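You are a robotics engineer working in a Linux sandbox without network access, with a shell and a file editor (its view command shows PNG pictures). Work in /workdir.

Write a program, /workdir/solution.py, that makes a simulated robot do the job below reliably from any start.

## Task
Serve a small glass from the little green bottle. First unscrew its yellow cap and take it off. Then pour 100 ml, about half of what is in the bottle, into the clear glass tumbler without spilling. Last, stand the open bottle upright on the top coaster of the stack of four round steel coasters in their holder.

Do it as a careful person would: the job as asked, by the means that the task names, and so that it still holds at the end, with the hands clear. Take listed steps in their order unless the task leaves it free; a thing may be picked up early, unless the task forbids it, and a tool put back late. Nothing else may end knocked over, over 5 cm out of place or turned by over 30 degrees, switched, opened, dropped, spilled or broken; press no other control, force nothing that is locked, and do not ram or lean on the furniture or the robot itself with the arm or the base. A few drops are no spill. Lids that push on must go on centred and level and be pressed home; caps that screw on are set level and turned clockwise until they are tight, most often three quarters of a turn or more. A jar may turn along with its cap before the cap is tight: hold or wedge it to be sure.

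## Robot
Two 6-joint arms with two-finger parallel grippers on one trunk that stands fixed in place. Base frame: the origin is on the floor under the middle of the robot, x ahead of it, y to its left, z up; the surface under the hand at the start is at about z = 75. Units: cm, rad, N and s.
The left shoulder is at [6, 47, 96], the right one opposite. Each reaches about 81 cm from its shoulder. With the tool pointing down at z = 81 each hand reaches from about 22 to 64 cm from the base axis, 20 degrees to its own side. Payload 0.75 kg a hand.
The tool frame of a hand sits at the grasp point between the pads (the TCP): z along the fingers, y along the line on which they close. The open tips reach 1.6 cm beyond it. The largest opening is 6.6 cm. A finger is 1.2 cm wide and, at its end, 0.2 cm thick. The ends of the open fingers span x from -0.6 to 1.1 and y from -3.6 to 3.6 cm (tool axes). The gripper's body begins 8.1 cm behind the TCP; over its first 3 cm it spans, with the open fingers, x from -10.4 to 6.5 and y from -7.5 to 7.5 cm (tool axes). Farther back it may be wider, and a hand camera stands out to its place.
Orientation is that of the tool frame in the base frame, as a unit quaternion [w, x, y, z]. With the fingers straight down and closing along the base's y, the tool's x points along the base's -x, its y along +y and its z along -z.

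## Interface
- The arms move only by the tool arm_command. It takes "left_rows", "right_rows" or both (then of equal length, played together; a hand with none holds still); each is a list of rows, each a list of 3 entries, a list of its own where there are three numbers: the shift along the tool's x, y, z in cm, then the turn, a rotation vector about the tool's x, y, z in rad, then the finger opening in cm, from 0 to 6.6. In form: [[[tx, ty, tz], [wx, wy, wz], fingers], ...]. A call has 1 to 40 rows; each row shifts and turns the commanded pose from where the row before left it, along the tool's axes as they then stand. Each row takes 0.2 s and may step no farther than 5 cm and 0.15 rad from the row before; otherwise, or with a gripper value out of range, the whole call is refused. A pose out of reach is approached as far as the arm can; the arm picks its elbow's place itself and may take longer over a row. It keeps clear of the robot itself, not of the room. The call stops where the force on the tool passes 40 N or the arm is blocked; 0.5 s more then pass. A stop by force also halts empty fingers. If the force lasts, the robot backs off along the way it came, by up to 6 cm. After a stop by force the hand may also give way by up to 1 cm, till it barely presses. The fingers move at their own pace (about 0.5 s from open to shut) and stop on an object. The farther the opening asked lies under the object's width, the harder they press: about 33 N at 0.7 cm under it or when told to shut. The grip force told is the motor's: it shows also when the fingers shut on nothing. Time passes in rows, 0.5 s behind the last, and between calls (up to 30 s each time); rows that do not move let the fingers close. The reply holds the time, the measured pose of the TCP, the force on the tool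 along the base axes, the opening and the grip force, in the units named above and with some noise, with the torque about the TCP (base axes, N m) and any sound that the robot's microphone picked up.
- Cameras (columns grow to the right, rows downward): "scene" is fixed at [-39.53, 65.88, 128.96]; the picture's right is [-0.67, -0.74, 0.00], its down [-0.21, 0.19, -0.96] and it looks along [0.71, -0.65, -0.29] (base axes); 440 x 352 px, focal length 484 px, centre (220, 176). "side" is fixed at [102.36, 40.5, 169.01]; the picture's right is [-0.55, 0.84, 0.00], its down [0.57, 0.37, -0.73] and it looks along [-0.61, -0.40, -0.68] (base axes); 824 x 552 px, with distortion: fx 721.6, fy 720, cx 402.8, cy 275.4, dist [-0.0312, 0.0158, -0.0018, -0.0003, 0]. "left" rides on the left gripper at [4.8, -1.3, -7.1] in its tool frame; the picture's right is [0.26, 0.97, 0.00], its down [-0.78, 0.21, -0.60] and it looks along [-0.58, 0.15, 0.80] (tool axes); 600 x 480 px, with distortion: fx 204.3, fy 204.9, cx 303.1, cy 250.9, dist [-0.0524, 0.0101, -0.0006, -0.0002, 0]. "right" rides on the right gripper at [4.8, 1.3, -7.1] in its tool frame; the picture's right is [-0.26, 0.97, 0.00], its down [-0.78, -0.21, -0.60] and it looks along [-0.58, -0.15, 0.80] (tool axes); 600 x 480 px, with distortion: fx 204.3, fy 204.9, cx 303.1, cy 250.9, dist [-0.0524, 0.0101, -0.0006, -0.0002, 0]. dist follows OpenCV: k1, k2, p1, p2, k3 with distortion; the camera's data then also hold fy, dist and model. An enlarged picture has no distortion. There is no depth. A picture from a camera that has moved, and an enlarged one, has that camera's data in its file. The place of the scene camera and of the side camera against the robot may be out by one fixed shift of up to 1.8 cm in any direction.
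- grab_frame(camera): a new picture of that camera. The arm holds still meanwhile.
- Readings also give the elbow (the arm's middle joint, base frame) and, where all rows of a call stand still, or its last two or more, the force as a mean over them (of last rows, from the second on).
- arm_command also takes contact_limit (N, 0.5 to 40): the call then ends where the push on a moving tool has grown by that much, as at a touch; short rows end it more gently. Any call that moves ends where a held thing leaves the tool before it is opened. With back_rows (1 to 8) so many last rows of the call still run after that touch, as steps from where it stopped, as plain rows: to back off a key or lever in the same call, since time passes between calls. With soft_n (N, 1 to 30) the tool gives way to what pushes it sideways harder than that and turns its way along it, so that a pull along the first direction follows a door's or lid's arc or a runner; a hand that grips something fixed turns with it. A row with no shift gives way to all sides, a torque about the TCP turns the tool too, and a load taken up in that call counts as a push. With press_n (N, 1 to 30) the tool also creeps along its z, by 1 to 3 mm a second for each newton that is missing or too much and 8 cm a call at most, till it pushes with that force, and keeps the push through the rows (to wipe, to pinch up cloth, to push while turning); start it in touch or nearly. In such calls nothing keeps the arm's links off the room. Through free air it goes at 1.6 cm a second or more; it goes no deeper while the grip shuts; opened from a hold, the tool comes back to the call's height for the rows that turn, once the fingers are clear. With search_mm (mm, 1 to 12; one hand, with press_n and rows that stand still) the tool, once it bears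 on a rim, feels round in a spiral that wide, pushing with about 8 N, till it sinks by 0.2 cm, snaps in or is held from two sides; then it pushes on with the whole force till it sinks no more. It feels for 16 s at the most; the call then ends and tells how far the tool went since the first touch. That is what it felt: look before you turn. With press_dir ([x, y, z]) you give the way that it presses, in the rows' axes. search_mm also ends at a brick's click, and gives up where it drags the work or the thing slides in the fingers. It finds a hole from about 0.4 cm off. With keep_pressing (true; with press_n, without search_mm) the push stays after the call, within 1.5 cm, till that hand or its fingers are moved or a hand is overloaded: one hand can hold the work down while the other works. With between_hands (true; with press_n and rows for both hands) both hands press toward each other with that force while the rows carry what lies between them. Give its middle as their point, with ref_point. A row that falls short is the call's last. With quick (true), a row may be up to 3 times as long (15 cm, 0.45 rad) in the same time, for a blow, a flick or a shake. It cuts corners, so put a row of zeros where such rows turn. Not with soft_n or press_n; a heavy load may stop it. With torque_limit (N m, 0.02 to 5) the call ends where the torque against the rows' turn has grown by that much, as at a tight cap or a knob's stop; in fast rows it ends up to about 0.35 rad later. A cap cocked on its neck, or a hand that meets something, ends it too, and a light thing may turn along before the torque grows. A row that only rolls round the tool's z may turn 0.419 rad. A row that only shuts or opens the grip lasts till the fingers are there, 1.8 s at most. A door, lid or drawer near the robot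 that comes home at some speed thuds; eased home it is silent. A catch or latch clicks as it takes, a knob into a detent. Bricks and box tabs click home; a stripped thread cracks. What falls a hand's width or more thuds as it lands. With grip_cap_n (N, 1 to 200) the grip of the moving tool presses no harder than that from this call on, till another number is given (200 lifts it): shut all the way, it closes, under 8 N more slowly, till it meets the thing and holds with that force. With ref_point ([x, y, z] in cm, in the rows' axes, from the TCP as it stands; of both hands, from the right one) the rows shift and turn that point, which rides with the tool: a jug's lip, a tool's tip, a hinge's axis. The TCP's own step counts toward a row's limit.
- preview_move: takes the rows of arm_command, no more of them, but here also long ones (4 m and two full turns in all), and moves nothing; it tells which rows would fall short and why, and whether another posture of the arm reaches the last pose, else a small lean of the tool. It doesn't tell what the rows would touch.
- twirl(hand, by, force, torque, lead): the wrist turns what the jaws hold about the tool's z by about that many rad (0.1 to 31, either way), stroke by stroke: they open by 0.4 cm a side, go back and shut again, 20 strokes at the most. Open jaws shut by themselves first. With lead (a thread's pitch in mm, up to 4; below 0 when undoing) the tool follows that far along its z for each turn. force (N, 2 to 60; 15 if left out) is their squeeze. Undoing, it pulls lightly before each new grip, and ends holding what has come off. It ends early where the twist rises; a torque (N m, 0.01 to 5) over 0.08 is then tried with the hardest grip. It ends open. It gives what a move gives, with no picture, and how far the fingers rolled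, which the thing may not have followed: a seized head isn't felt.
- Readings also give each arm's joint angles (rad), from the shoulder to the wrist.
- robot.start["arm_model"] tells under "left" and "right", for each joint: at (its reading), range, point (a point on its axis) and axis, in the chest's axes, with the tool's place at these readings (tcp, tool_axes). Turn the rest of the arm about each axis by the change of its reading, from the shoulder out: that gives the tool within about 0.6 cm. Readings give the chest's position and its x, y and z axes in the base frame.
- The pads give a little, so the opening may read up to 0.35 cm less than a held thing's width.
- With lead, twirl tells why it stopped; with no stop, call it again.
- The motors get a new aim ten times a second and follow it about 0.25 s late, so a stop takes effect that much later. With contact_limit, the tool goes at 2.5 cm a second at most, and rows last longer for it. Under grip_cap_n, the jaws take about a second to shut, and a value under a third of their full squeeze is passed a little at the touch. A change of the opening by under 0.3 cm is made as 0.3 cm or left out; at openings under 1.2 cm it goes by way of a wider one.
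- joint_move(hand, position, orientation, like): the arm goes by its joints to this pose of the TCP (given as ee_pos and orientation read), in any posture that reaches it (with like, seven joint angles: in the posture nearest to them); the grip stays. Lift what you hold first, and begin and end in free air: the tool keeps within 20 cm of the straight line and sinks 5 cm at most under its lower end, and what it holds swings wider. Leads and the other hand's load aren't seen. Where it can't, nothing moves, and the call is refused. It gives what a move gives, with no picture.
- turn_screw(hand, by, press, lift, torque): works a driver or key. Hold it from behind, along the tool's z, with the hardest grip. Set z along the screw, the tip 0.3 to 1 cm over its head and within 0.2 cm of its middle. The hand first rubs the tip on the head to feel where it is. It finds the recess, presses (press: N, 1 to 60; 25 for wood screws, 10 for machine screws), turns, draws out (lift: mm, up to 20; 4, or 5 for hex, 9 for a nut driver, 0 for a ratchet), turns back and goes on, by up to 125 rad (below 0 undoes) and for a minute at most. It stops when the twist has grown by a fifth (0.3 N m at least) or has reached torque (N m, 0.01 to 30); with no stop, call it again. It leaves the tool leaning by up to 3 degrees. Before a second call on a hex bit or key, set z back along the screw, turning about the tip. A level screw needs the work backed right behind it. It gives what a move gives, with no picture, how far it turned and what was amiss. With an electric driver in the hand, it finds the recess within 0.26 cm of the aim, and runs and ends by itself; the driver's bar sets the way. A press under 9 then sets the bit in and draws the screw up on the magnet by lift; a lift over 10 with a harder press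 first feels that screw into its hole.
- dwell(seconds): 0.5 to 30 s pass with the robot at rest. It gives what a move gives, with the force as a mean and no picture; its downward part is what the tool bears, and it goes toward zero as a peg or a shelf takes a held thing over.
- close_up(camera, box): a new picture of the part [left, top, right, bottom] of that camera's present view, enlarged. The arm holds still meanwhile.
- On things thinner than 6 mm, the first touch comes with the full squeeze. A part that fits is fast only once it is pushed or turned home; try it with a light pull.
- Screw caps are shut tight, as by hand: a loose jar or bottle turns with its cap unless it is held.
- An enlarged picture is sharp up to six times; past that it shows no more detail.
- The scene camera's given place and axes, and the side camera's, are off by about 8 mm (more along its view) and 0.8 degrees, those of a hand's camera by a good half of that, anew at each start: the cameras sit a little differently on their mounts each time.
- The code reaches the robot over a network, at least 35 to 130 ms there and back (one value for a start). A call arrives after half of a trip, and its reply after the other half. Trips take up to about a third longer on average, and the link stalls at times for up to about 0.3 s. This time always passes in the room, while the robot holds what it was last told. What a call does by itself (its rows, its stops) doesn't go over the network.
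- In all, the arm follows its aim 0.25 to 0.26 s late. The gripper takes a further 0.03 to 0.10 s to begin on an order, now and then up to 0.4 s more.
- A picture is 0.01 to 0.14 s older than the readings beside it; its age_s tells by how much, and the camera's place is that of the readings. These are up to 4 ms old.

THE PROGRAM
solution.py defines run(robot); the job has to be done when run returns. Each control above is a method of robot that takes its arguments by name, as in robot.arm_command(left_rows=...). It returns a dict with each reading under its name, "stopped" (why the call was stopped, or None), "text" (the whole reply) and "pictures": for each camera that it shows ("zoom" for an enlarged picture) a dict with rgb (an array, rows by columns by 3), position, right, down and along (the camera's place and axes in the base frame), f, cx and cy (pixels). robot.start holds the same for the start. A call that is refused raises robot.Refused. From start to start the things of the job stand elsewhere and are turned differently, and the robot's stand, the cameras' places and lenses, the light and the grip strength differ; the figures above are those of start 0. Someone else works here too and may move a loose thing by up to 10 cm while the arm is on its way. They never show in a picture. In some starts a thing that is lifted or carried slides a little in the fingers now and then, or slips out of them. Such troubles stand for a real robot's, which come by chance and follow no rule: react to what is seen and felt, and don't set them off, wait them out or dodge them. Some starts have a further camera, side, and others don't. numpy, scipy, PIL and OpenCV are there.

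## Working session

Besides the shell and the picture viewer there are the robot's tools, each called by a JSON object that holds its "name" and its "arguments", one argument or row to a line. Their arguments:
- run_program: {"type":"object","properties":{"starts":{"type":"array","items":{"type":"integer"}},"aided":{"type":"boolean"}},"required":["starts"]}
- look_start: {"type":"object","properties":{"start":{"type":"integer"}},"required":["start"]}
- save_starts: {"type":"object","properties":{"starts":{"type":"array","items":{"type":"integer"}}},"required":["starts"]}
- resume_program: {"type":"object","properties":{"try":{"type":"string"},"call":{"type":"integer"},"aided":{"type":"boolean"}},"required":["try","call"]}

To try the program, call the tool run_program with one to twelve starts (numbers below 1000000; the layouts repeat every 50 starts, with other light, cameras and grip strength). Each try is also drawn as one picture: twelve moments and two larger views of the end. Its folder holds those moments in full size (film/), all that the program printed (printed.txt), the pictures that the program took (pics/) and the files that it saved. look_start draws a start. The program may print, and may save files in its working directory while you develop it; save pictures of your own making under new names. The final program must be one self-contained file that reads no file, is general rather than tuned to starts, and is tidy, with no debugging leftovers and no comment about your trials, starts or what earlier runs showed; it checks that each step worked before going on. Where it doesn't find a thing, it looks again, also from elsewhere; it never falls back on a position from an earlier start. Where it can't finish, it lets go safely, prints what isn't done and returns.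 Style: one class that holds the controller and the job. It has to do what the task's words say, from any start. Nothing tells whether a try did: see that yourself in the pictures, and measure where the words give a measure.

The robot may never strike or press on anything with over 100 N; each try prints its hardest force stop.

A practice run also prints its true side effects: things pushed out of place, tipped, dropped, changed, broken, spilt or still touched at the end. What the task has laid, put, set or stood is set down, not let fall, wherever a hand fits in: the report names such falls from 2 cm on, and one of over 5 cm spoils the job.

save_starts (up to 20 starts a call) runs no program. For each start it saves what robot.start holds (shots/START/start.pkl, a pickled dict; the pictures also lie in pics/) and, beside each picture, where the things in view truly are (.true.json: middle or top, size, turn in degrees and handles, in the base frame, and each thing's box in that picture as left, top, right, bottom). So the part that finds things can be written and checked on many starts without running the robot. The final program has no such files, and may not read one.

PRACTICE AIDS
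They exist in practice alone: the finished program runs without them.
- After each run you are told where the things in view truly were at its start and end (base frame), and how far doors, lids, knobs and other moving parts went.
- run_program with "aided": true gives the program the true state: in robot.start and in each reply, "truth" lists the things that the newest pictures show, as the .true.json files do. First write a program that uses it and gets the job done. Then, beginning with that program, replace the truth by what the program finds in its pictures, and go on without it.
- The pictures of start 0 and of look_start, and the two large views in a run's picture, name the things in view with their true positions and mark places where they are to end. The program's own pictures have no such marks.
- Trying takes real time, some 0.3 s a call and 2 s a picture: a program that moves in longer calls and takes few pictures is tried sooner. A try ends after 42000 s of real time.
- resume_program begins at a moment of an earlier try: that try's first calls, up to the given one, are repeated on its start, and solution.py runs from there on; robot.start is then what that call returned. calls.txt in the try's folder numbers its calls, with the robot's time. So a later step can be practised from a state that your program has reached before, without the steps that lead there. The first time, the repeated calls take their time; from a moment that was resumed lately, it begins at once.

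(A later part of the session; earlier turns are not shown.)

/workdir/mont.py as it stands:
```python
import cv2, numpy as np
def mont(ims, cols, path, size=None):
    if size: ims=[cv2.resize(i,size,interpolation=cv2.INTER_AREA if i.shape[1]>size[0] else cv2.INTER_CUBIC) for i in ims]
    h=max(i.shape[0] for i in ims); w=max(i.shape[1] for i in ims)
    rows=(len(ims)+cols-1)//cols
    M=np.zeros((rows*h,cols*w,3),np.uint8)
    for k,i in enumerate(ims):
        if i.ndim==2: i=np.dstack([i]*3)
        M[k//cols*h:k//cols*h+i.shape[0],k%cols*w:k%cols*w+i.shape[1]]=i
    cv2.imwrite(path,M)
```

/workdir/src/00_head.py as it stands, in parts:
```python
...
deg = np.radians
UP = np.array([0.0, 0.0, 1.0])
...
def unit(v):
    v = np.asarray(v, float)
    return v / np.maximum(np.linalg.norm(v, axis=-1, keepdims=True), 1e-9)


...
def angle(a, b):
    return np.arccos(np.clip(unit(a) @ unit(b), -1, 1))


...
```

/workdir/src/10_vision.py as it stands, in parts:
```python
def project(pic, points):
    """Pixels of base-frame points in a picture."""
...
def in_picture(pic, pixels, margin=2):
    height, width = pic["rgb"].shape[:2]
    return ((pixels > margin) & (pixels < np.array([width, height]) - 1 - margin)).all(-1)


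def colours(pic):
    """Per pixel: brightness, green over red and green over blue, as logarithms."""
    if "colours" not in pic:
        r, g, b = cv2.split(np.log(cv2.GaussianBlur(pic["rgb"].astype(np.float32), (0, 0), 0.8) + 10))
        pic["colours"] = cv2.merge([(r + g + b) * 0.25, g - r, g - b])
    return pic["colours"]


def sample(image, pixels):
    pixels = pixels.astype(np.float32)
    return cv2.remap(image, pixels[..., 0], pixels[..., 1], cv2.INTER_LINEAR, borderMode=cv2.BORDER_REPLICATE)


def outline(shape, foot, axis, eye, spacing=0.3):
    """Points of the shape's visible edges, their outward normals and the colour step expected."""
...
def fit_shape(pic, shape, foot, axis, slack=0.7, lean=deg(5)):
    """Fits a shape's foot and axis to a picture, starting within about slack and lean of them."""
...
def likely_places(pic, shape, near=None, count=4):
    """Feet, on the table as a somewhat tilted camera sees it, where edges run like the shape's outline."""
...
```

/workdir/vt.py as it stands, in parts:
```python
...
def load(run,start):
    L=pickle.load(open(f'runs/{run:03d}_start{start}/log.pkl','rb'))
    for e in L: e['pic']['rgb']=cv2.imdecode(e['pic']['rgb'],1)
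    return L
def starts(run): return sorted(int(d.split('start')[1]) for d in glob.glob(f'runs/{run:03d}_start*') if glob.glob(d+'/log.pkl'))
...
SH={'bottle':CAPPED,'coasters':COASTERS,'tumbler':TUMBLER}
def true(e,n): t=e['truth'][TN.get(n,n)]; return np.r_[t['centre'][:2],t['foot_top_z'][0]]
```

```bash
cd /workdir && cat > t_n.py <<'E'
from vt import *
def cast(p,f,sh): return unit(f.foot+f.axis*sh.profile[-1][0]/2-p['position'])
neg=[]
for st in starts(10):
    L=load(10,st)
    if len(L)<20: continue
    for j in (4,7,10,16,19,21,23):
        e=L[j]; p=e['pic']
        for n,sh in SH.items():
            h=sh.profile[-1][0]/2
            for s,c in likely_places(p,sh,None,4):
                g=fit_shape(p,sh,c,UP,0.8,deg(5))
                if angle(cast(p,g,sh),true(e,n)+h*UP-p['position'])>0.13 and g.quality>0.25: neg.append((st,j,n,e,g))
        p.pop('colours'); p.pop('grain')
pickle.dump(neg,open('v/neg.pkl','wb'))
E
python3 t_n.py; cat > t_q.py <<'E'
from vt import *
pos=pickle.load(open('v/pos.pkl','rb')); neg=pickle.load(open('v/neg.pkl','rb'))
def measures(p,sh,f):
    P,N,S=outline(sh,f.foot,f.axis,p['position']); px=project(p,P); ok=in_picture(p,px); P,N,px=P[ok],N[ok],px[ok]
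    t=unit(project(p,P+0.05*np.cross(N,unit(P-p['position'])))-px); nrm=t[:,::-1]*[1,-1]
    c=colours(p); out=[]
    grid=px[:,None,None]+np.arange(-9,10)[:,None,None]*nrm[:,None,None]+np.arange(-5,6)[:,None]*t[:,None,None]
    V=sample(c,grid.reshape(len(px),-1,2)).reshape(len(px),19,11,3)
    for w in ([1,1,1],[1,.5,.3]):
        gn=(V[:,2:]-V[:,:-2])[:,:,1:-1]*w; gt=(V[:,:,2:]-V[:,:,:-2])[:,1:-1]*w
        En=(gn.mean(2)**2).sum(-1); Et=(gt**2).mean(2).sum(-1)
        for eps,k in ((0.05,4),(0.03,4),(0.03,10)):
            m=En/(En+k*Et+eps**2); out.append(m[:,7:10].max(1).mean())
        out.append(out[-1]-0.5*m.mean())
    return np.r_[f.quality,out]
for n in SH:
    A=np.array([measures(e['pic'],SH[n],f) for st,j,m,e,f in pos if m==n]); Bi=[(st,j) for st,j,m,e,f in neg if m==n]; B=np.array([measures(e['pic'],SH[n],f) for st,j,m,e,f in neg if m==n])
    print(n,len(A),len(B)); print(' pos min',A.min(0),'\n pos 2nd',np.sort(A,0)[1],'\n pos med',np.median(A,0),'\n neg max',B.max(0),'\n neg 4th',np.sort(B,0)[-4],[Bi[i] for i in np.argsort(-B[:,3])[:5]])
E
python3 t_q.py
```

```text
bottle 14 56
 pos min [0.55 0.71 0.73 0.66 0.49 0.67 0.71 0.63 0.48] 
 pos 2nd [0.6  0.78 0.8  0.72 0.55 0.75 0.77 0.7  0.54] 
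 pos med [0.66 0.88 0.9  0.82 0.6  0.84 0.87 0.8  0.6 ] 
 neg max [0.36 0.56 0.58 0.51 0.4  0.55 0.59 0.5  0.4 ] 
 neg 4th [0.34 0.51 0.54 0.45 0.34 0.5  0.54 0.45 0.35] [(23, 21), (25, 21), (4, 21), (2, 4), (16, 4)]
coasters 18 82
 pos min [0.41 0.56 0.59 0.54 0.4  0.55 0.58 0.53 0.4 ] 
 pos 2nd [0.43 0.75 0.79 0.71 0.53 0.73 0.78 0.71 0.54] 
 pos med [0.56 0.87 0.89 0.82 0.62 0.85 0.89 0.81 0.63] 
 neg max [0.72 0.85 0.87 0.77 0.58 0.79 0.84 0.77 0.59] 
 neg 4th [0.68 0.81 0.82 0.74 0.55 0.77 0.81 0.72 0.55] [(25, 16), (0, 21), (16, 4), (2, 4), (0, 21)]
tumbler 16 81
 pos min [0.4  0.61 0.66 0.55 0.41 0.57 0.63 0.54 0.4 ] 
 pos 2nd [0.43 0.64 0.67 0.55 0.42 0.59 0.64 0.54 0.41] 
 pos med [0.49 0.71 0.75 0.64 0.47 0.68 0.73 0.63 0.48] 
 neg max [0.49 0.7  0.72 0.67 0.51 0.68 0.7  0.65 0.51] 
 neg 4th [0.44 0.66 0.68 0.59 0.44 0.65 0.67 0.59 0.45] [(25, 21), (25, 21), (23, 21), (23, 21), (16, 23)]
```

```bash
cd /workdir; ls -la; ls src runs; cat mk.sh; wc -l src/*.py
```

```text
total 140
drwxr-xr-x  9 agent agent  4096 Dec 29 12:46 .
drwxr-xr-x 22 root  root   4096 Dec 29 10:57 ..
drwxr-xr-x  2 agent agent  4096 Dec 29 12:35 __pycache__
-rw-r--r--  1 agent agent  5386 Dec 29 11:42 base.py
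-rw-r--r--  1 agent agent  1007 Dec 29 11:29 dev.py
-rw-r--r--  1 agent agent  2717 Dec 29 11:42 exp.py
-rw-r--r--  1 agent agent  1758 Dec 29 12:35 exp1.py
-rwxr-xr-x  1 agent agent   232 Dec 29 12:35 mk.sh
-rw-r--r--  1 agent agent   497 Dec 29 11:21 mont.py
drwxr-xr-x  2 agent agent  4096 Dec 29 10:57 pics
-rw-r--r--  1 agent agent   414 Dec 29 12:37 pics.py
drwxr-xr-x 17 agent agent  4096 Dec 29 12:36 runs
drwxr-xr-x 32 agent agent  4096 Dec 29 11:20 shots
-rw-r--r--  1 agent agent 26930 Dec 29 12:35 solution.py
drwxr-xr-x  2 agent agent  4096 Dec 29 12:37 src
drwxr-xr-x  3 agent agent  4096 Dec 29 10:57 start0
-rw-r--r--  1 agent agent  1034 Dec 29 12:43 t_d.py
-rw-r--r--  1 agent agent  2828 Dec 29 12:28 t_f.py
-rw-r--r--  1 agent agent   826 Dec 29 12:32 t_k.py
-rw-r--r--  1 agent agent   734 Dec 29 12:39 t_m.py
-rw-r--r--  1 agent agent  1611 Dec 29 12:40 t_m2.py
-rw-r--r--  1 agent agent   598 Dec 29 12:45 t_n.py
-rw-r--r--  1 agent agent  1426 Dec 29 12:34 t_p.py
-rw-r--r--  1 agent agent  1308 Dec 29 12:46 t_q.py
-rw-r--r--  1 agent agent   696 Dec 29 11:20 tab.py
drwxr-xr-x  2 agent agent  4096 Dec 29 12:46 v
-rw-r--r--  1 agent agent  1287 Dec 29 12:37 vt.py
runs:
003_start4
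004_start4
005_start4
006_start1
007_start1
008_start1
009_start1
010_start0
010_start12
010_start16
010_start2
010_start23
010_start25
010_start4
010_start9

src:
00_head.py
10_vision.py
15_arm.py
20_core.py
90_dev.py
#!/bin/bash
# mk.sh            -> final program;  mk.sh exp.py -> dev program
if [ -z "$1" ]; then cat src/[0-8]*.py > solution.py; else cat src/[0-79]*.py $1 > solution.py; fi
python3 -m py_compile solution.py && wc -l solution.py
   92 src/00_head.py
  198 src/10_vision.py
   40 src/15_arm.py
  153 src/20_core.py
   27 src/90_dev.py
  510 total
```

```bash
cd /workdir; cat src/00_head.py src/10_vision.py
```

```text
"""Uncaps the green bottle, pours 100 ml into the tumbler and stands the bottle on the coasters.

The left hand holds the bottle from the side. The right hand unscrews the cap and then serves as
the eye. The hands' true angles are several degrees from their readings, so every fine move rests
on shapes fitted to the hand cameras' pictures, compared within one picture. Units: cm, rad, s.
"""
from itertools import product
from types import SimpleNamespace as Record

import cv2
import numpy as np
from scipy.spatial.transform import Rotation

GR,BL=0.05,160
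deg = np.radians
UP = np.array([0.0, 0.0, 1.0])
TABLE_Z = 75.0
WORK_AREA = ((20.0, 74.0), (-27.0, 33.0))
SERVING_ML = 100.0

JOINTS = [0, 1, 3, 4, 5, 6]
FRICTION = deg([0.12, 0.75, 0.4, 0.3, 0.3, 0.3])  # how far a moving joint trails its aim
OPEN, NARROW = 6.6, 0.5
GRIP_HEIGHT, GRIP_PITCH = 7.6, deg(12)

# In the tool frame: the edge of an open finger as the hand's camera sees it, a direction in which
# that camera has a free view (for the right hand), and points on the outside of a hand.
FINGER_EDGE = np.array([(-1.03, 3.3, -3.15), (-0.14, 3.3, 1.41), (0.98, 3.17, 1.41), (1.64, 4.32, -1.55)])
GAZE = np.array([-0.29, 0.48, 0.83])
HAND = np.array([(x, side * y, z) for side in (-1, 1) for x, y, z in [
    (0.4, 3.6, 1.6), (1.6, 4.5, -1), (2.3, 5.6, -4), (3, 5.6, -7), (3.5, 7.5, -8.1), (3.5, 7.5, -11),
    (3.5, 4, -10), (-3.5, 7.5, -8.1), (6.5, 2.5, -7), (6.5, 2.5, -10), (6.5, 0, -8.5),
    (-10.4, 2.2, -8.1), (-7, 2.2, -8.1), (3, 3, -15), (3, 3, -20)]])

# Shapes of revolution. profile: (height, radius, colour of the stretch above), circles: further
# edges as (height, radius, thickness).
BODY = [(0.0, 2.25, "green"), (0.25, 2.55, "green"), (0.7, 2.72, "green"), (1.45, 2.83, None),
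        (8.45, 2.83, "green"), (9.1, 2.74, "green"), (10.0, 2.52, "green"), (11.0, 2.16, "green"),
        (11.8, 1.83, "clear"), (12.4, 1.7, "clear"), (12.9, 1.72, "clear"), (13.05, 2.02, "yellow")]
LABEL = [(1.45, 2.83, 0), (8.45, 2.83, 0)]
CAPPED = Record(profile=BODY + [(14.88, 2.02, "yellow"), (15.13, 1.8, "yellow")],
                circles=LABEL, opaque=True, least=0.4)
UNCAPPED = Record(profile=BODY + [(13.45, 2.02, "clear"), (13.5, 1.75, None), (14.8, 1.72, None)],
                  circles=LABEL, opaque=True, least=0.4)
TUMBLER = Record(profile=[(0.0, 3.55, "clear"), (0.6, 3.58, None), (9.1, 3.96, "clear")],
                 circles=[(9.07, 3.84, 0.11), (1.2, 3.3, 0)], opaque=False, least=0.33)
COASTERS = Record(profile=[(0.0, 4.55, None), (0.3, 4.55, "clear"), (0.31, 4.04, None), (3.1, 4.04, "clear")],
                  circles=[(3.1, 4.04, 0), (3.1, 3.44, 0)], opaque=True, least=0.4)
COLOUR_STEP = {"green": (0.0, 1.0, 0.5), "yellow": (0.2, 0.3, 0.9), None: (0.0, 0.0, 0.0)}


def unit(v):
    v = np.asarray(v, float)
    return v / np.maximum(np.linalg.norm(v, axis=-1, keepdims=True), 1e-9)


def flat(v):
    return np.array([v[0], v[1], 0.0])


def heading(v):
    return np.arctan2(v[1], v[0])


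def along(yaw):
    return np.array([np.cos(yaw), np.sin(yaw), 0.0])


def angle(a, b):
    return np.arccos(np.clip(unit(a) @ unit(b), -1, 1))


def rot(vector):
    return Rotation.from_rotvec(np.asarray(vector, float)).as_matrix()


def rotvec(matrix):
    return Rotation.from_matrix(matrix).as_rotvec()


def turn_onto(a, b):
    """The least rotation that takes direction a to direction b."""
    return rot(unit(np.cross(a, b)) * angle(a, b))


def tool_frame(yaw, pitch):
    """Tool axes with the fingers pointing along yaw and pitched down, the camera underneath."""
    z = along(yaw) * np.cos(pitch) - UP * np.sin(pitch)
    y = along(yaw + np.pi / 2)
    return np.column_stack([np.cross(y, z), y, z])


def project(pic, points):
    """Pixels of base-frame points in a picture."""
    d = np.asarray(points, float) - pic["position"]
    depth = np.maximum(d @ pic["along"], 0.5)
    x, y = d @ pic["right"] / depth, d @ pic["down"] / depth
    if "dist" in pic:
        k1, k2, p1, p2, k3 = pic["dist"]
        r = np.minimum(x * x + y * y, 5.0)
        gain = 1 + k1 * r + k2 * r ** 2 + k3 * r ** 3
        x, y = (x * gain + 2 * p1 * x * y + p2 * (r + 2 * x * x),
                y * gain + 2 * p2 * x * y + p1 * (r + 2 * y * y))
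    return np.stack([pic["cx"] - 0.5 + pic["f"] * x, pic["cy"] - 0.5 + pic.get("fy", pic["f"]) * y], -1)


def sight_line(pic, pixel):
    """The direction in which a pixel looks."""
    lens = np.array([[pic["f"], 0, pic["cx"] - 0.5], [0, pic.get("fy", pic["f"]), pic["cy"] - 0.5], [0, 0, 1]])
    x, y = cv2.undistortPoints(np.array([[pixel]], float), lens, np.array(pic.get("dist", [0.0] * 5))).ravel()
    return unit(pic["along"] + x * pic["right"] + y * pic["down"])


def in_picture(pic, pixels, margin=2):
    height, width = pic["rgb"].shape[:2]
    return ((pixels > margin) & (pixels < np.array([width, height]) - 1 - margin)).all(-1)


def colours(pic):
    """Per pixel: brightness, green over red and green over blue, as logarithms."""
    if "colours" not in pic:
        r, g, b = cv2.split(np.log(cv2.GaussianBlur(pic["rgb"].astype(np.float32), (0, 0), 0.8) + 10))
        pic["colours"] = cv2.merge([(r + g + b) * 0.25, g - r, g - b])
    return pic["colours"]


def sample(image, pixels):
    pixels = pixels.astype(np.float32)
    return cv2.remap(image, pixels[..., 0], pixels[..., 1], cv2.INTER_LINEAR, borderMode=cv2.BORDER_REPLICATE)


def outline(shape, foot, axis, eye, spacing=0.3):
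    """Points of the shape's visible edges, their outward normals and the colour step expected."""
    heights, radii = np.array([row[:2] for row in shape.profile]).T
    eye_z = (eye - foot) @ axis
    towards = eye - foot - eye_z * axis
    eye_r = np.linalg.norm(towards)
    basis = np.array([unit(towards), np.cross(axis, unit(towards)), axis])
    slopes = np.r_[-np.pi / 2, np.arctan2(-np.diff(radii), np.diff(heights)), np.pi / 2]
    parts = []

    def add(z, r, t, lean, colour, shift=0.0):
        z, r, t, lean = np.broadcast_arrays(z, r, t, lean)
        normal = np.c_[np.cos(t) * np.cos(lean), np.sin(t) * np.cos(lean), np.sin(lean)]
        point = np.c_[r * np.cos(t), r * np.sin(t), z] + shift * normal
        parts.append(np.c_[point, normal, np.tile(COLOUR_STEP[colour], (len(t), 1))])

    def circle(z, r):
        t = np.linspace(-np.pi, np.pi, int(2 * np.pi * r / spacing), endpoint=False)
        return t, np.arctan((r - eye_r * np.cos(t)) / (eye_z - z + 1e-9))

    for k, (z, r, colour) in enumerate(shape.profile):
        if colour == "clear":
            continue
        t, lean = circle(z, r)
        on_corner = (lean > slopes[k]) & (lean < slopes[k + 1])
        add(z, r, t[on_corner], lean[on_corner], colour)
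        if k + 1 < len(heights):
            steps = max(1, round((heights[k + 1] - z) / spacing))
            zs = z + (np.arange(steps) + 0.5) / steps * (heights[k + 1] - z)
            rs = np.interp(zs, heights, radii)
            cosine = (rs + np.tan(slopes[k + 1]) * (zs - eye_z)) / eye_r
            seen = np.abs(cosine) < 1
            for side in (-1, 1):
                add(zs[seen], rs[seen], side * np.arccos(cosine[seen]), slopes[k + 1], colour)
    for z, r, thickness in shape.circles:
        t, lean = circle(z, r)
        for shift in {-thickness, thickness}:
            add(z, r, t, lean, None, shift)
    edges = np.vstack(parts)
    if shape.opaque:
        way = unit(np.array([eye_r, 0, eye_z]) - edges[:, :3])
        ray = edges[:, None, :3] + way[:, None] * np.linspace(0.3, 14, 50)[:, None]
        inside = np.hypot(ray[..., 0], ray[..., 1]) < np.interp(ray[..., 2], heights, radii, 0, 0) - 0.03
        edges = edges[~inside.any(1)]
    return foot + edges[:, :3] @ basis, edges[:, 3:6] @ basis, edges[:, 6:]


def edge_candidates(pic, points, normals, steps, reach):
    """For each point the clearest edges along its normal: offsets (cm) and strengths (0 to 1)."""
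    pixels = project(pic, points)
    shifts = [project(pic, points + 0.05 * v) - pixels for v in (normals, np.cross(normals, unit(points - pic["position"])))]
    tangent = unit(shifts[1])
    across = (shifts[0] - tangent * (shifts[0] * tangent).sum(1, keepdims=True)) / 0.05
    per_cm = np.linalg.norm(across, axis=1)
    span = int(np.clip(reach * np.median(per_cm), 4, 70))
    line = pixels[:, None] + np.arange(-span, span + 1)[:, None] * unit(across)[:, None]
    values = np.mean([sample(colours(pic), line + k * tangent[:, None]) for k in (-4, -2, 0, 2, 4)], 0)
    step = values[:, :-2] - values[:, 2:]
    coloured = steps.any(1)[:, None]
    strength = np.linalg.norm(step, axis=2) * np.where(coloured, 0.35, 1.0)
    strength += np.maximum(0, (step * steps[:, None]).sum(2))
    before, middle, after = strength[:, :-2], strength[:, 1:-1], strength[:, 2:]
    peak = (middle > before) & (middle >= after) & in_picture(pic, line[:, 2:-2])
    place = np.arange(2 - span, span - 1) + (after - before) / (2 * np.maximum(2 * middle - before - after, 1e-6))
    best = np.argsort(-middle * peak, axis=1)[:, :6]
    height = np.take_along_axis(middle * peak, best, 1) ** 2
    offsets = np.clip(np.take_along_axis(place, best, 1), -span, span) / per_cm[:, None]
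    return offsets, height / (height + 0.1 ** 2), per_cm


def best_match(jacobian, offsets, strengths, coarse, fine, starts):
    """The parameters (unit normal a priori) that lay most points on edges, and the points' merits."""
    count = jacobian.shape[1]
    x = np.random.default_rng(0).normal(size=(starts, count))
    x[0] = 0
    widths = np.repeat(np.geomspace(coarse, fine, 7), 2)
    for width in widths:
        miss = offsets - (x @ jacobian.T)[..., None]
        merit = strengths * np.exp(-0.5 * (miss / width) ** 2)
        weight = merit / (merit.sum(2, keepdims=True) + 0.4) / (3 * width) ** 2
        system = (jacobian.T * weight.sum(2)[:, None]) @ jacobian + np.eye(count)
        x += np.linalg.solve(system, ((weight * miss).sum(2) @ jacobian - x)[..., None])[..., 0]
    merit = (strengths * np.exp(-0.5 * ((offsets - (x @ jacobian.T)[..., None]) / fine) ** 2)).max(2)
    winner = np.argmax(merit.sum(1) - 0.5 * (x ** 2).sum(1))
    return x[winner], merit[winner]


def fit_shape(pic, shape, foot, axis, slack=0.7, lean=deg(5)):
    """Fits a shape's foot and axis to a picture, starting within about slack and lean of them."""
    half = shape.profile[-1][0] / 2
    middle, quality = foot + half * axis, 0.0
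    for scale, starts in ((1.0, 80), (0.5, 30), (0.25, 1)):
        points, normals, steps = outline(shape, middle - half * axis, axis, pic["position"])
        seen = in_picture(pic, project(pic, points))
        if seen.mean() < 0.5:
            return Record(foot=foot, axis=axis, quality=0.0, eye=pic["position"])
        points, normals, steps = points[seen], normals[seen], steps[seen]
        view = middle - pic["position"]
        deep = max(0.05 * np.linalg.norm(view), slack)
        shifts = scale * (slack * np.eye(3) + (deep - slack) * np.outer(unit(view), unit(view)))
        turns = scale * lean * turn_onto(UP, axis)[:, :2]
        jacobian = np.c_[normals @ shifts, np.cross(points - middle, normals) @ turns]
        offsets, strengths, per_cm = edge_candidates(pic, points, normals, steps, scale * 2.5 * slack)
        fine = max(0.04, 0.8 / np.median(per_cm))
        x, merit = best_match(jacobian, offsets, strengths, max(fine, 0.4 * scale * slack), fine, starts)
        middle, axis = middle + shifts @ x[:3], rot(turns @ x[3:]) @ axis
        quality = merit.mean() * min(1.0, seen.mean() / 0.8)
    return Record(foot=middle - half * axis, axis=axis, quality=quality, eye=pic["position"])


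def likely_places(pic, shape, near=None, count=4):
    """Feet, on the table as a somewhat tilted camera sees it, where edges run like the shape's outline."""
    if "grain" not in pic:
        gx, gy = (cv2.Sobel(colours(pic), cv2.CV_32F, *order) / 4 for order in ((1, 0), (0, 1)))
        energy = (gx * gx + gy * gy).sum(2)
        grain = cv2.merge([(gx * gx - gy * gy).sum(2), (2 * gx * gy).sum(2)]) / (energy + GR ** 2)[..., None]
        pic["grain"] = cv2.GaussianBlur(grain, (0, 0), pic["f"] / BL)
    area = WORK_AREA if near is None else [(v - 4, v + 4.1) for v in near[:2]]
    found = []
    for x, y in product(np.arange(*area[0], 4), np.arange(*area[1], 4)):
        foot = np.array([x, y, TABLE_Z if near is None else near[2]])
        view = foot + UP * shape.profile[-1][0] / 2 - pic["position"]
        if not in_picture(pic, project(pic, pic["position"] + view), -0.1 * pic["f"]):
            continue
        points, normals, _ = outline(shape, foot, UP, pic["position"], 0.7)
        tangents = np.cross(normals, unit(points - pic["position"]))
        run = project(pic, points + 0.05 * tangents) - project(pic, points)
        turn = 2 * np.arctan2(run[:, 0], -run[:, 1])
        step, side = 0.01 * np.linalg.norm(view), unit(np.cross(view, UP))
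        shifts = np.array(list(product(np.arange(-2.4, 2.5, step), step * np.arange(-12, 13))))
        shifts = shifts @ [side, np.cross(side, unit(view))]
        pixels = project(pic, points + shifts[:, None])
        agreement = (sample(pic["grain"], pixels) * np.c_[np.cos(turn), np.sin(turn)]).sum(2)
        score = (agreement * in_picture(pic, pixels)).mean(1)
        found.append((score.max(), foot + shifts[score.argmax()]))
    places = []
    for score, foot in sorted(found, key=lambda entry: -entry[0]):
        if all(angle(foot - pic["position"], other - pic["position"]) > 0.05 for _, other in places):
            places.append((score, foot))
    return places[:count]


def fit_mount(pic, position, axes):
    """The camera's shift on its mount (tool axes) that lays the open fingers' edges on the picture's."""
    points, tangents = [], []
    for edge in (FINGER_EDGE, FINGER_EDGE * [1, -1, 1]):
        for a, b, count in zip(edge, edge[1:], (24, 8, 20)):
            points += list(position + np.linspace(a, b, count + 2)[1:-1] @ axes.T)
            tangents += [axes @ (b - a)] * count
    points, shift = np.array(points), np.zeros(3)
    for slack, starts in ((0.4, 120), (0.1, 1)):
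        moved = dict(pic, position=pic["position"] + axes @ shift)
        normals = unit(np.cross(tangents, points - moved["position"]))
        offsets, strengths, _ = edge_candidates(moved, points, normals, 0 * points, 3 * slack)
        x, merit = best_match(-slack * normals @ axes, offsets, strengths, 0.5 * slack, 0.04, starts)
        shift += slack * x
    return shift, merit.reshape(2, -1).mean(1).min()
```

```bash
cd /workdir; cat src/15_arm.py src/20_core.py src/90_dev.py; cat exp1.py; cat vt.py pics.py
```

```text
def arm_geometry(start, hand):
    """Shoulder, link lengths and limits; joints count as yaw, lift, elbow, twist, bend and roll."""
    model = start["arm_model"][hand]
    points, axes = np.array(model["point"]), np.array(model["axis"])
    links = np.diff([points[1], points[3], points[5], model["tcp"]], axis=0)
    signs = np.sign([axes[0] @ UP, 1, 1, axes[4] @ links[1], 1, axes[6] @ links[2]])
    crook = angle(links[0], UP) * np.sign(links[0] @ links[1]) - model["at"][1]
    zero = np.array([0, crook, -crook, 0, 0, 0])
    limits = np.array(model["range"])[JOINTS] + zero[:, None]
    limits[2, 0] = 0.3
    return Record(shoulder=points[1] + start["chest position"], lengths=np.linalg.norm(links, axis=1),
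                  signs=signs, zero=zero, low=limits[:, 0], high=limits[:, 1])


def forward(arm, q):
    """Position and axes of the tool at these joint angles."""
    upper = rot(UP * q[0]) @ rot([0, q[1], 0])
    fore = upper @ rot([0, q[2], 0])
    axes = fore @ rot(UP * q[3]) @ rot([0, q[4], 0]) @ rot(UP * q[5])
    return arm.shoulder + arm.lengths @ np.array([upper[:, 2], fore[:, 2], axes[:, 2]]), axes


def inverse(arm, position, axes):
    """Joint angles for a pose, with the forearm twisted by less than a right angle."""
    upper, fore, hand = arm.lengths
    wrist = position - hand * axes[:, 2] - arm.shoulder
    elbow = np.arccos(np.clip((wrist @ wrist - upper ** 2 - fore ** 2) / (2 * upper * fore), -1, 1))
    lift = angle(wrist, UP) - np.arctan2(fore * np.sin(elbow), upper + fore * np.cos(elbow))
    rest = (rot(UP * heading(wrist)) @ rot([0, lift + elbow, 0])).T @ axes
    x, y, z = rest[:, 2]
    twist = np.arctan(x * y / (x * x + 1e-5))
    bend = np.arctan2(x * np.cos(twist) + y * np.sin(twist), z)
    roll = heading(((rot(UP * twist) @ rot([0, bend, 0])).T @ rest)[:, 0])
    return np.array([heading(wrist), lift, elbow, twist, bend, roll])


def in_range(arm, q, margin=0.03):
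    return bool(np.all((q > arm.low + margin) & (q < arm.high - margin)))


class Job:
    """The controller of both arms and their cameras, and the steps of the job."""

    def __init__(self, robot):
        self.robot = robot
        self.reading = robot.start
        self.arms = {hand: arm_geometry(robot.start, hand) for hand in ("left", "right")}
        for hand, arm in self.arms.items():
            arm.aim, arm.slack, arm.opening = self.joints(hand), np.zeros(6), OPEN
            arm.lens, arm.mount, arm.mount_merit = None, np.zeros(3), 0.0
        self.shapes = {"bottle": CAPPED, "coasters": COASTERS, "tumbler": TUMBLER}
        self.places = {}
        self.held_axis = None
        self.served = 0.0

    # ---- Readings and moves

    def call(self, name, **arguments):
        reply = getattr(self.robot, name)(**arguments)
        if "left_ee_pos" in reply:
            self.reading = reply
        return reply

    def pose(self, hand):
        w, x, y, z = self.reading[hand + "_orientation"]
        return np.array(self.reading[hand + "_ee_pos"], float), Rotation.from_quat([x, y, z, w]).as_matrix()

    def position(self, hand):
        return self.pose(hand)[0]

    def joints(self, hand):
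        arm = self.arms[hand]
        return np.array(self.reading[hand + "_joint angles"])[JOINTS] * arm.signs + arm.zero

    def width(self, hand):
        return self.reading[hand + "_gripper_width"]

    def radial(self, hand, position, pitch):
        """Tool axes at this position that keep the hand in the plane of its arm."""
        return tool_frame(heading(position - self.arms[hand].shoulder), pitch)

    def reachable(self, hand, position, axes):
        return in_range(self.arms[hand], inverse(self.arms[hand], position, axes))

    def send(self, hand, aims):
        """Commands a run of joint aims as rows; tells whether they all ran."""
        arm, rows, ends = self.arms[hand], [], []
        position, axes = forward(arm, arm.aim)
        for before, aim in zip([arm.aim] + aims, aims):
            goal, goal_axes = forward(arm, aim)
            parts = int(max(np.linalg.norm(goal - position) / 4.5, np.linalg.norm(rotvec(axes.T @ goal_axes)) / 0.14)) + 1
            for q in np.linspace(before, aim, parts + 1)[1:]:
                goal, goal_axes = forward(arm, q)
                rows.append([(axes.T @ (goal - position)).tolist(), rotvec(axes.T @ goal_axes).tolist(), arm.opening])
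                ends.append(q)
                position, axes = goal, goal_axes
        for first in range(0, len(rows), 40):
            reply = self.call("arm_command", **{hand + "_rows": rows[first:first + 40]})
            arm.aim = ends[:first + 40][-1]
            if reply["stopped"] or "short" in reply["text"]:
                arm.aim, arm.slack = self.joints(hand), np.zeros(6)
                return False
        return True

    def follow(self, hand, way):
        """Leads the readings through joint angles: each aim runs ahead by the joint's friction and sag."""
        arm, aims = self.arms[hand], []
        here = self.joints(hand)
        sag = arm.aim - here - arm.slack
        for q in way:
            arm.slack = np.clip(arm.slack + 4 * (q - here), -FRICTION, FRICTION)
            aims.append(np.clip(q + arm.slack + sag, arm.low + 0.01, arm.high - 0.01))
            here = q
        return self.send(hand, aims)

    def go(self, hand, *poses, pace=2.5):
        """Moves smoothly through the poses at about pace cm a row."""
        arm = self.arms[hand]
        way = np.array([self.joints(hand)] + [inverse(arm, *pose) for pose in poses])
        if not all(in_range(arm, q, 0) for q in way[1:]):
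            raise RuntimeError(f"the {hand} hand cannot reach {np.round(poses[-1][0])}")
        places = np.array([forward(arm, q)[0] for q in way])
        effort = np.maximum(np.linalg.norm(np.diff(places, axis=0), axis=1), 25 * np.abs(np.diff(way, axis=0)).max(1))
        effort = np.r_[0, np.cumsum(effort + 1e-6)]
        share = np.linspace(0, 1, int(1.25 * effort[-1] / pace) + 2)[1:]
        share -= 0.5 * np.sin(2 * np.pi * share) / (2 * np.pi)
        way = np.column_stack([np.interp(share * effort[-1], effort, column) for column in way.T])
        for _ in range(4):
            if self.follow(hand, way):
                return
            self.check_hold()
            way = way[np.argmin(np.linalg.norm(way - self.joints(hand), axis=1)):]
        raise RuntimeError(f"the {hand} arm is blocked")

    def settle(self, hand, position, axes, within=0.25, pace=1.5):
        for _ in range(4):
            self.go(hand, (position, axes), pace=pace)
            now, now_axes = self.pose(hand)
            if max(np.linalg.norm(now - position), 12 * np.linalg.norm(rotvec(now_axes.T @ axes))) < within:
                return

    def shift(self, hand, by, pace=1.5):
        position, axes = self.pose(hand)
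        self.go(hand, (position + by / 2, axes), (position + by, axes), pace=pace)

    def fingers(self, hand, opening, rows=3):
        self.arms[hand].opening = opening
        self.send(hand, [self.arms[hand].aim] * rows)

    def lower(self, hand, depth, give):
        """Lowers the hand until it has stood still for give cm of its aim's way down."""
        start, axes = self.pose(hand)
        lost = 0.0
        while lost < give:
            height = self.position(hand)[2]
            if height < start[2] - depth:
                raise RuntimeError("there is nothing underneath to set it on")
            self.follow(hand, [inverse(self.arms[hand], np.r_[start[:2], height - 0.6], axes)])
            sunk = height - self.position(hand)[2]
            lost = lost + 0.6 - sunk if sunk < 0.3 else 0.0

    def check_hold(self):
        if self.held_axis is not None and self.width("left") < 4.5:
            self.held_axis = None
            raise RuntimeError("the bottle has slipped out of the fingers")

    # ---- Seeing

    def picture(self, hand, box=None):
        reply = self.call("close_up", camera=hand, box=box) if box else self.call("grab_frame", camera=hand)
        pic = {key: np.asarray(value) for key, value in reply["pictures"]["zoom" if box else hand].items()}
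        arm, (position, axes) = self.arms[hand], self.pose(hand)
        if not box:
            arm.lens = dict(pic, position=axes.T @ (pic["position"] - position),
                            **{key: axes.T @ pic[key] for key in ("right", "down", "along")})
            if self.width(hand) > OPEN - 0.15:
                shift, merit = fit_mount(pic, position, axes)
                if merit > arm.mount_merit:
                    arm.mount, arm.mount_merit = shift, merit
        return dict(pic, position=pic["position"] + axes @ arm.mount)

    def close_up(self, hand, centre, radius):
        """An enlarged picture of a ball in the room, or as much of it as is in view."""
        lens, (position, axes) = self.arms[hand].lens, self.pose(hand)
        centre = axes.T @ (centre - position) - self.arms[hand].mount
        turns = np.linspace(0, 2 * np.pi, 16)
        ring = np.c_[np.cos(turns), np.sin(turns), 0 * turns] @ turn_onto(UP, centre - lens["position"]).T
        size = np.array(lens["rgb"].shape[1::-1])
        pixels = np.clip(project(lens, centre + radius * ring), 0, size)
        half = size * np.clip((np.ptp(pixels, axis=0) / size).max(), 1 / 6, 1) / 2
        middle = np.clip((pixels.min(0) + pixels.max(0)) / 2, half, size - half)
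        return self.picture(hand, [int(v) for v in np.r_[middle - half, middle + half]])


import pickle, time
np.set_printoptions(suppress=True, linewidth=250, precision=2)
class Dev(Job):
    """dev only"""
    def __init__(self, robot):
        self.log = []; self.truth = {}; self.wall = time.time(); self.tag = ''
        self.note(robot.start)
        super().__init__(robot)
    def note(self, r):
        for t in r.get('truth', []):
            if t['name'] != 'steel coaster': self.truth[t['name']] = t
    def true(self, name):
        t = self.truth[{'bottle': 'smoothie bottle', 'coasters': 'coaster holder'}.get(name, name)]
        return np.r_[t['centre'][:2], t['foot_top_z'][0]]
    def call(self, name, **k):
        r = super().call(name, **k); self.note(r)
        if r.get('stopped') or 'short' in r['text']: print('STOP', self.reading['t'], name, r['stopped'], r['text'][-200:])
        return r
    def picture(self, hand, box=None):
        pic = super().picture(hand, box)
        self.log.append(dict(pic=dict(pic, rgb=cv2.imencode('.png', pic['rgb'])[1]), hand=hand, box=box, tag=self.tag, t=self.reading['t'], truth=dict(self.truth),
                             pose={h: self.pose(h) for h in self.arms}, q={h: self.joints(h) for h in self.arms}, places=dict(self.places), held=self.held_axis))
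        return pic
    def say(self, *a):
        print(f"[{self.reading['t']:.1f} w{time.time()-self.wall:.0f} p{len(self.log)}]", *a)
    def save(self): pickle.dump(self.log, open('log.pkl', 'wb'))
def gaze_pose(self, eye, target):
    look=unit(target-eye)
    axes=tool_frame(heading(look),-np.arcsin(look[2]))@turn_onto(GAZE,UP)
    return eye-axes@self.arms['right'].lens['position'],axes
def run(robot):
    c=Dev(robot)
    try:
        for h in c.arms:
            c.picture(h); c.say(h,c.arms[h].mount,round(c.arms[h].mount_merit,2))
        for h,p in (('left',[28,18,108]),('right',[28,-20,108])):
            p=np.array(p,float); R=c.radial(h,p,deg(80)); c.go(h,(p,R)); c.say(h,c.position(h)-p,np.degrees(rotvec(c.pose(h)[1]@R.T)))
            c.arms[h].mount_merit=0; c.picture(h); c.say(h,c.arms[h].mount,round(c.arms[h].mount_merit,2))
            c.arms[h].opening=NARROW
            for pitch in (60,):
                R=c.radial(h,p,deg(pitch)); c.go(h,(p,R)); c.tag='look'; c.picture(h)
                for x,y in ((38,-8),(38,14),(57,-8),(57,14)):
                    c.tag='tile'; c.close_up(h,np.array([x,y,80.]),17)
                for n in c.shapes:
                    c.tag='one '+n; c.close_up(h,c.true(n)+UP*c.shapes[n].profile[-1][0]/2,9.5)
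        p=np.array([24,24,112.]); c.go('left',(p,c.radial('left',p,deg(60))))
        for n,az,dist,el in (('tumbler',275,27,25),('coasters',240,28,35)):
            T=c.true(n)+UP*6; eye=T+dist*(along(deg(az))*np.cos(deg(el))+UP*np.sin(deg(el)))
            p,R=gaze_pose(c,eye,T); c.say(p,inverse(c.arms['right'],p,R))
            c.go('right',(p+UP*6,R),(p,R)); c.say('arrive',c.position('right')-p,c.reading['right_force'])
            c.settle('right',p,R); c.say('settled',c.position('right')-p,np.degrees(rotvec(c.pose('right')[1]@R.T)))
            c.tag='obs'; c.picture('right'); c.tag='one '+n; c.close_up('right',T,11)
            c.shift('right',UP*8)
    finally: c.save()
import pickle, glob, time, sys, numpy as np, cv2
from mont import mont
for f in sorted(glob.glob('src/[01]*.py')): exec(open(f).read())
np.set_printoptions(suppress=True,linewidth=200,precision=2)
def load(run,start):
    L=pickle.load(open(f'runs/{run:03d}_start{start}/log.pkl','rb'))
    for e in L: e['pic']['rgb']=cv2.imdecode(e['pic']['rgb'],1)
    return L
def starts(run): return sorted(int(d.split('start')[1]) for d in glob.glob(f'runs/{run:03d}_start*') if glob.glob(d+'/log.pkl'))
def image(pic): return (255*(pic['rgb'][:,:,::-1]/255)**0.75).astype(np.uint8).copy()
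def draw(pic,shape,fit,im=None,col=(255,255,0)):
    if im is None: im=image(pic)
    P,N,S=outline(shape,fit.foot,fit.axis,pic['position'])
    for u,v in project(pic,P):
        if 1<=u<im.shape[1]-2 and 1<=v<im.shape[0]-2: cv2.circle(im,(int(round(u)),int(round(v))),1,col,-1)
    return im
def label(im,t,s=0.66,flip=True):
    im=cv2.resize(im[::-1,::-1] if flip else im,None,fx=s,fy=s,interpolation=cv2.INTER_AREA); cv2.putText(im,t,(3,14),0,0.5,(255,255,0),1); return im
TN={'bottle':'smoothie bottle','coasters':'coaster holder','tumbler':'tumbler'}
SH={'bottle':CAPPED,'coasters':COASTERS,'tumbler':TUMBLER}
def true(e,n): t=e['truth'][TN.get(n,n)]; return np.r_[t['centre'][:2],t['foot_top_z'][0]]
from vt import *
L=load(int(sys.argv[1]),int(sys.argv[2]))
if len(sys.argv)==3: print(' '.join(f"{j}:{e['hand'][0]}{'z' if e['box'] else ''}:{e['tag']}" for j,e in enumerate(L))); sys.exit()
mont([label(image(L[j]['pic']),f"{j} {L[j]['hand']} {L[j]['tag']} t{L[j]['t']}",float(sys.argv[5]) if len(sys.argv)>5 else 0.66) for j in eval(sys.argv[3]) if j<len(L)],int(sys.argv[4]) if len(sys.argv)>4 else 4,'v/h.png')
```

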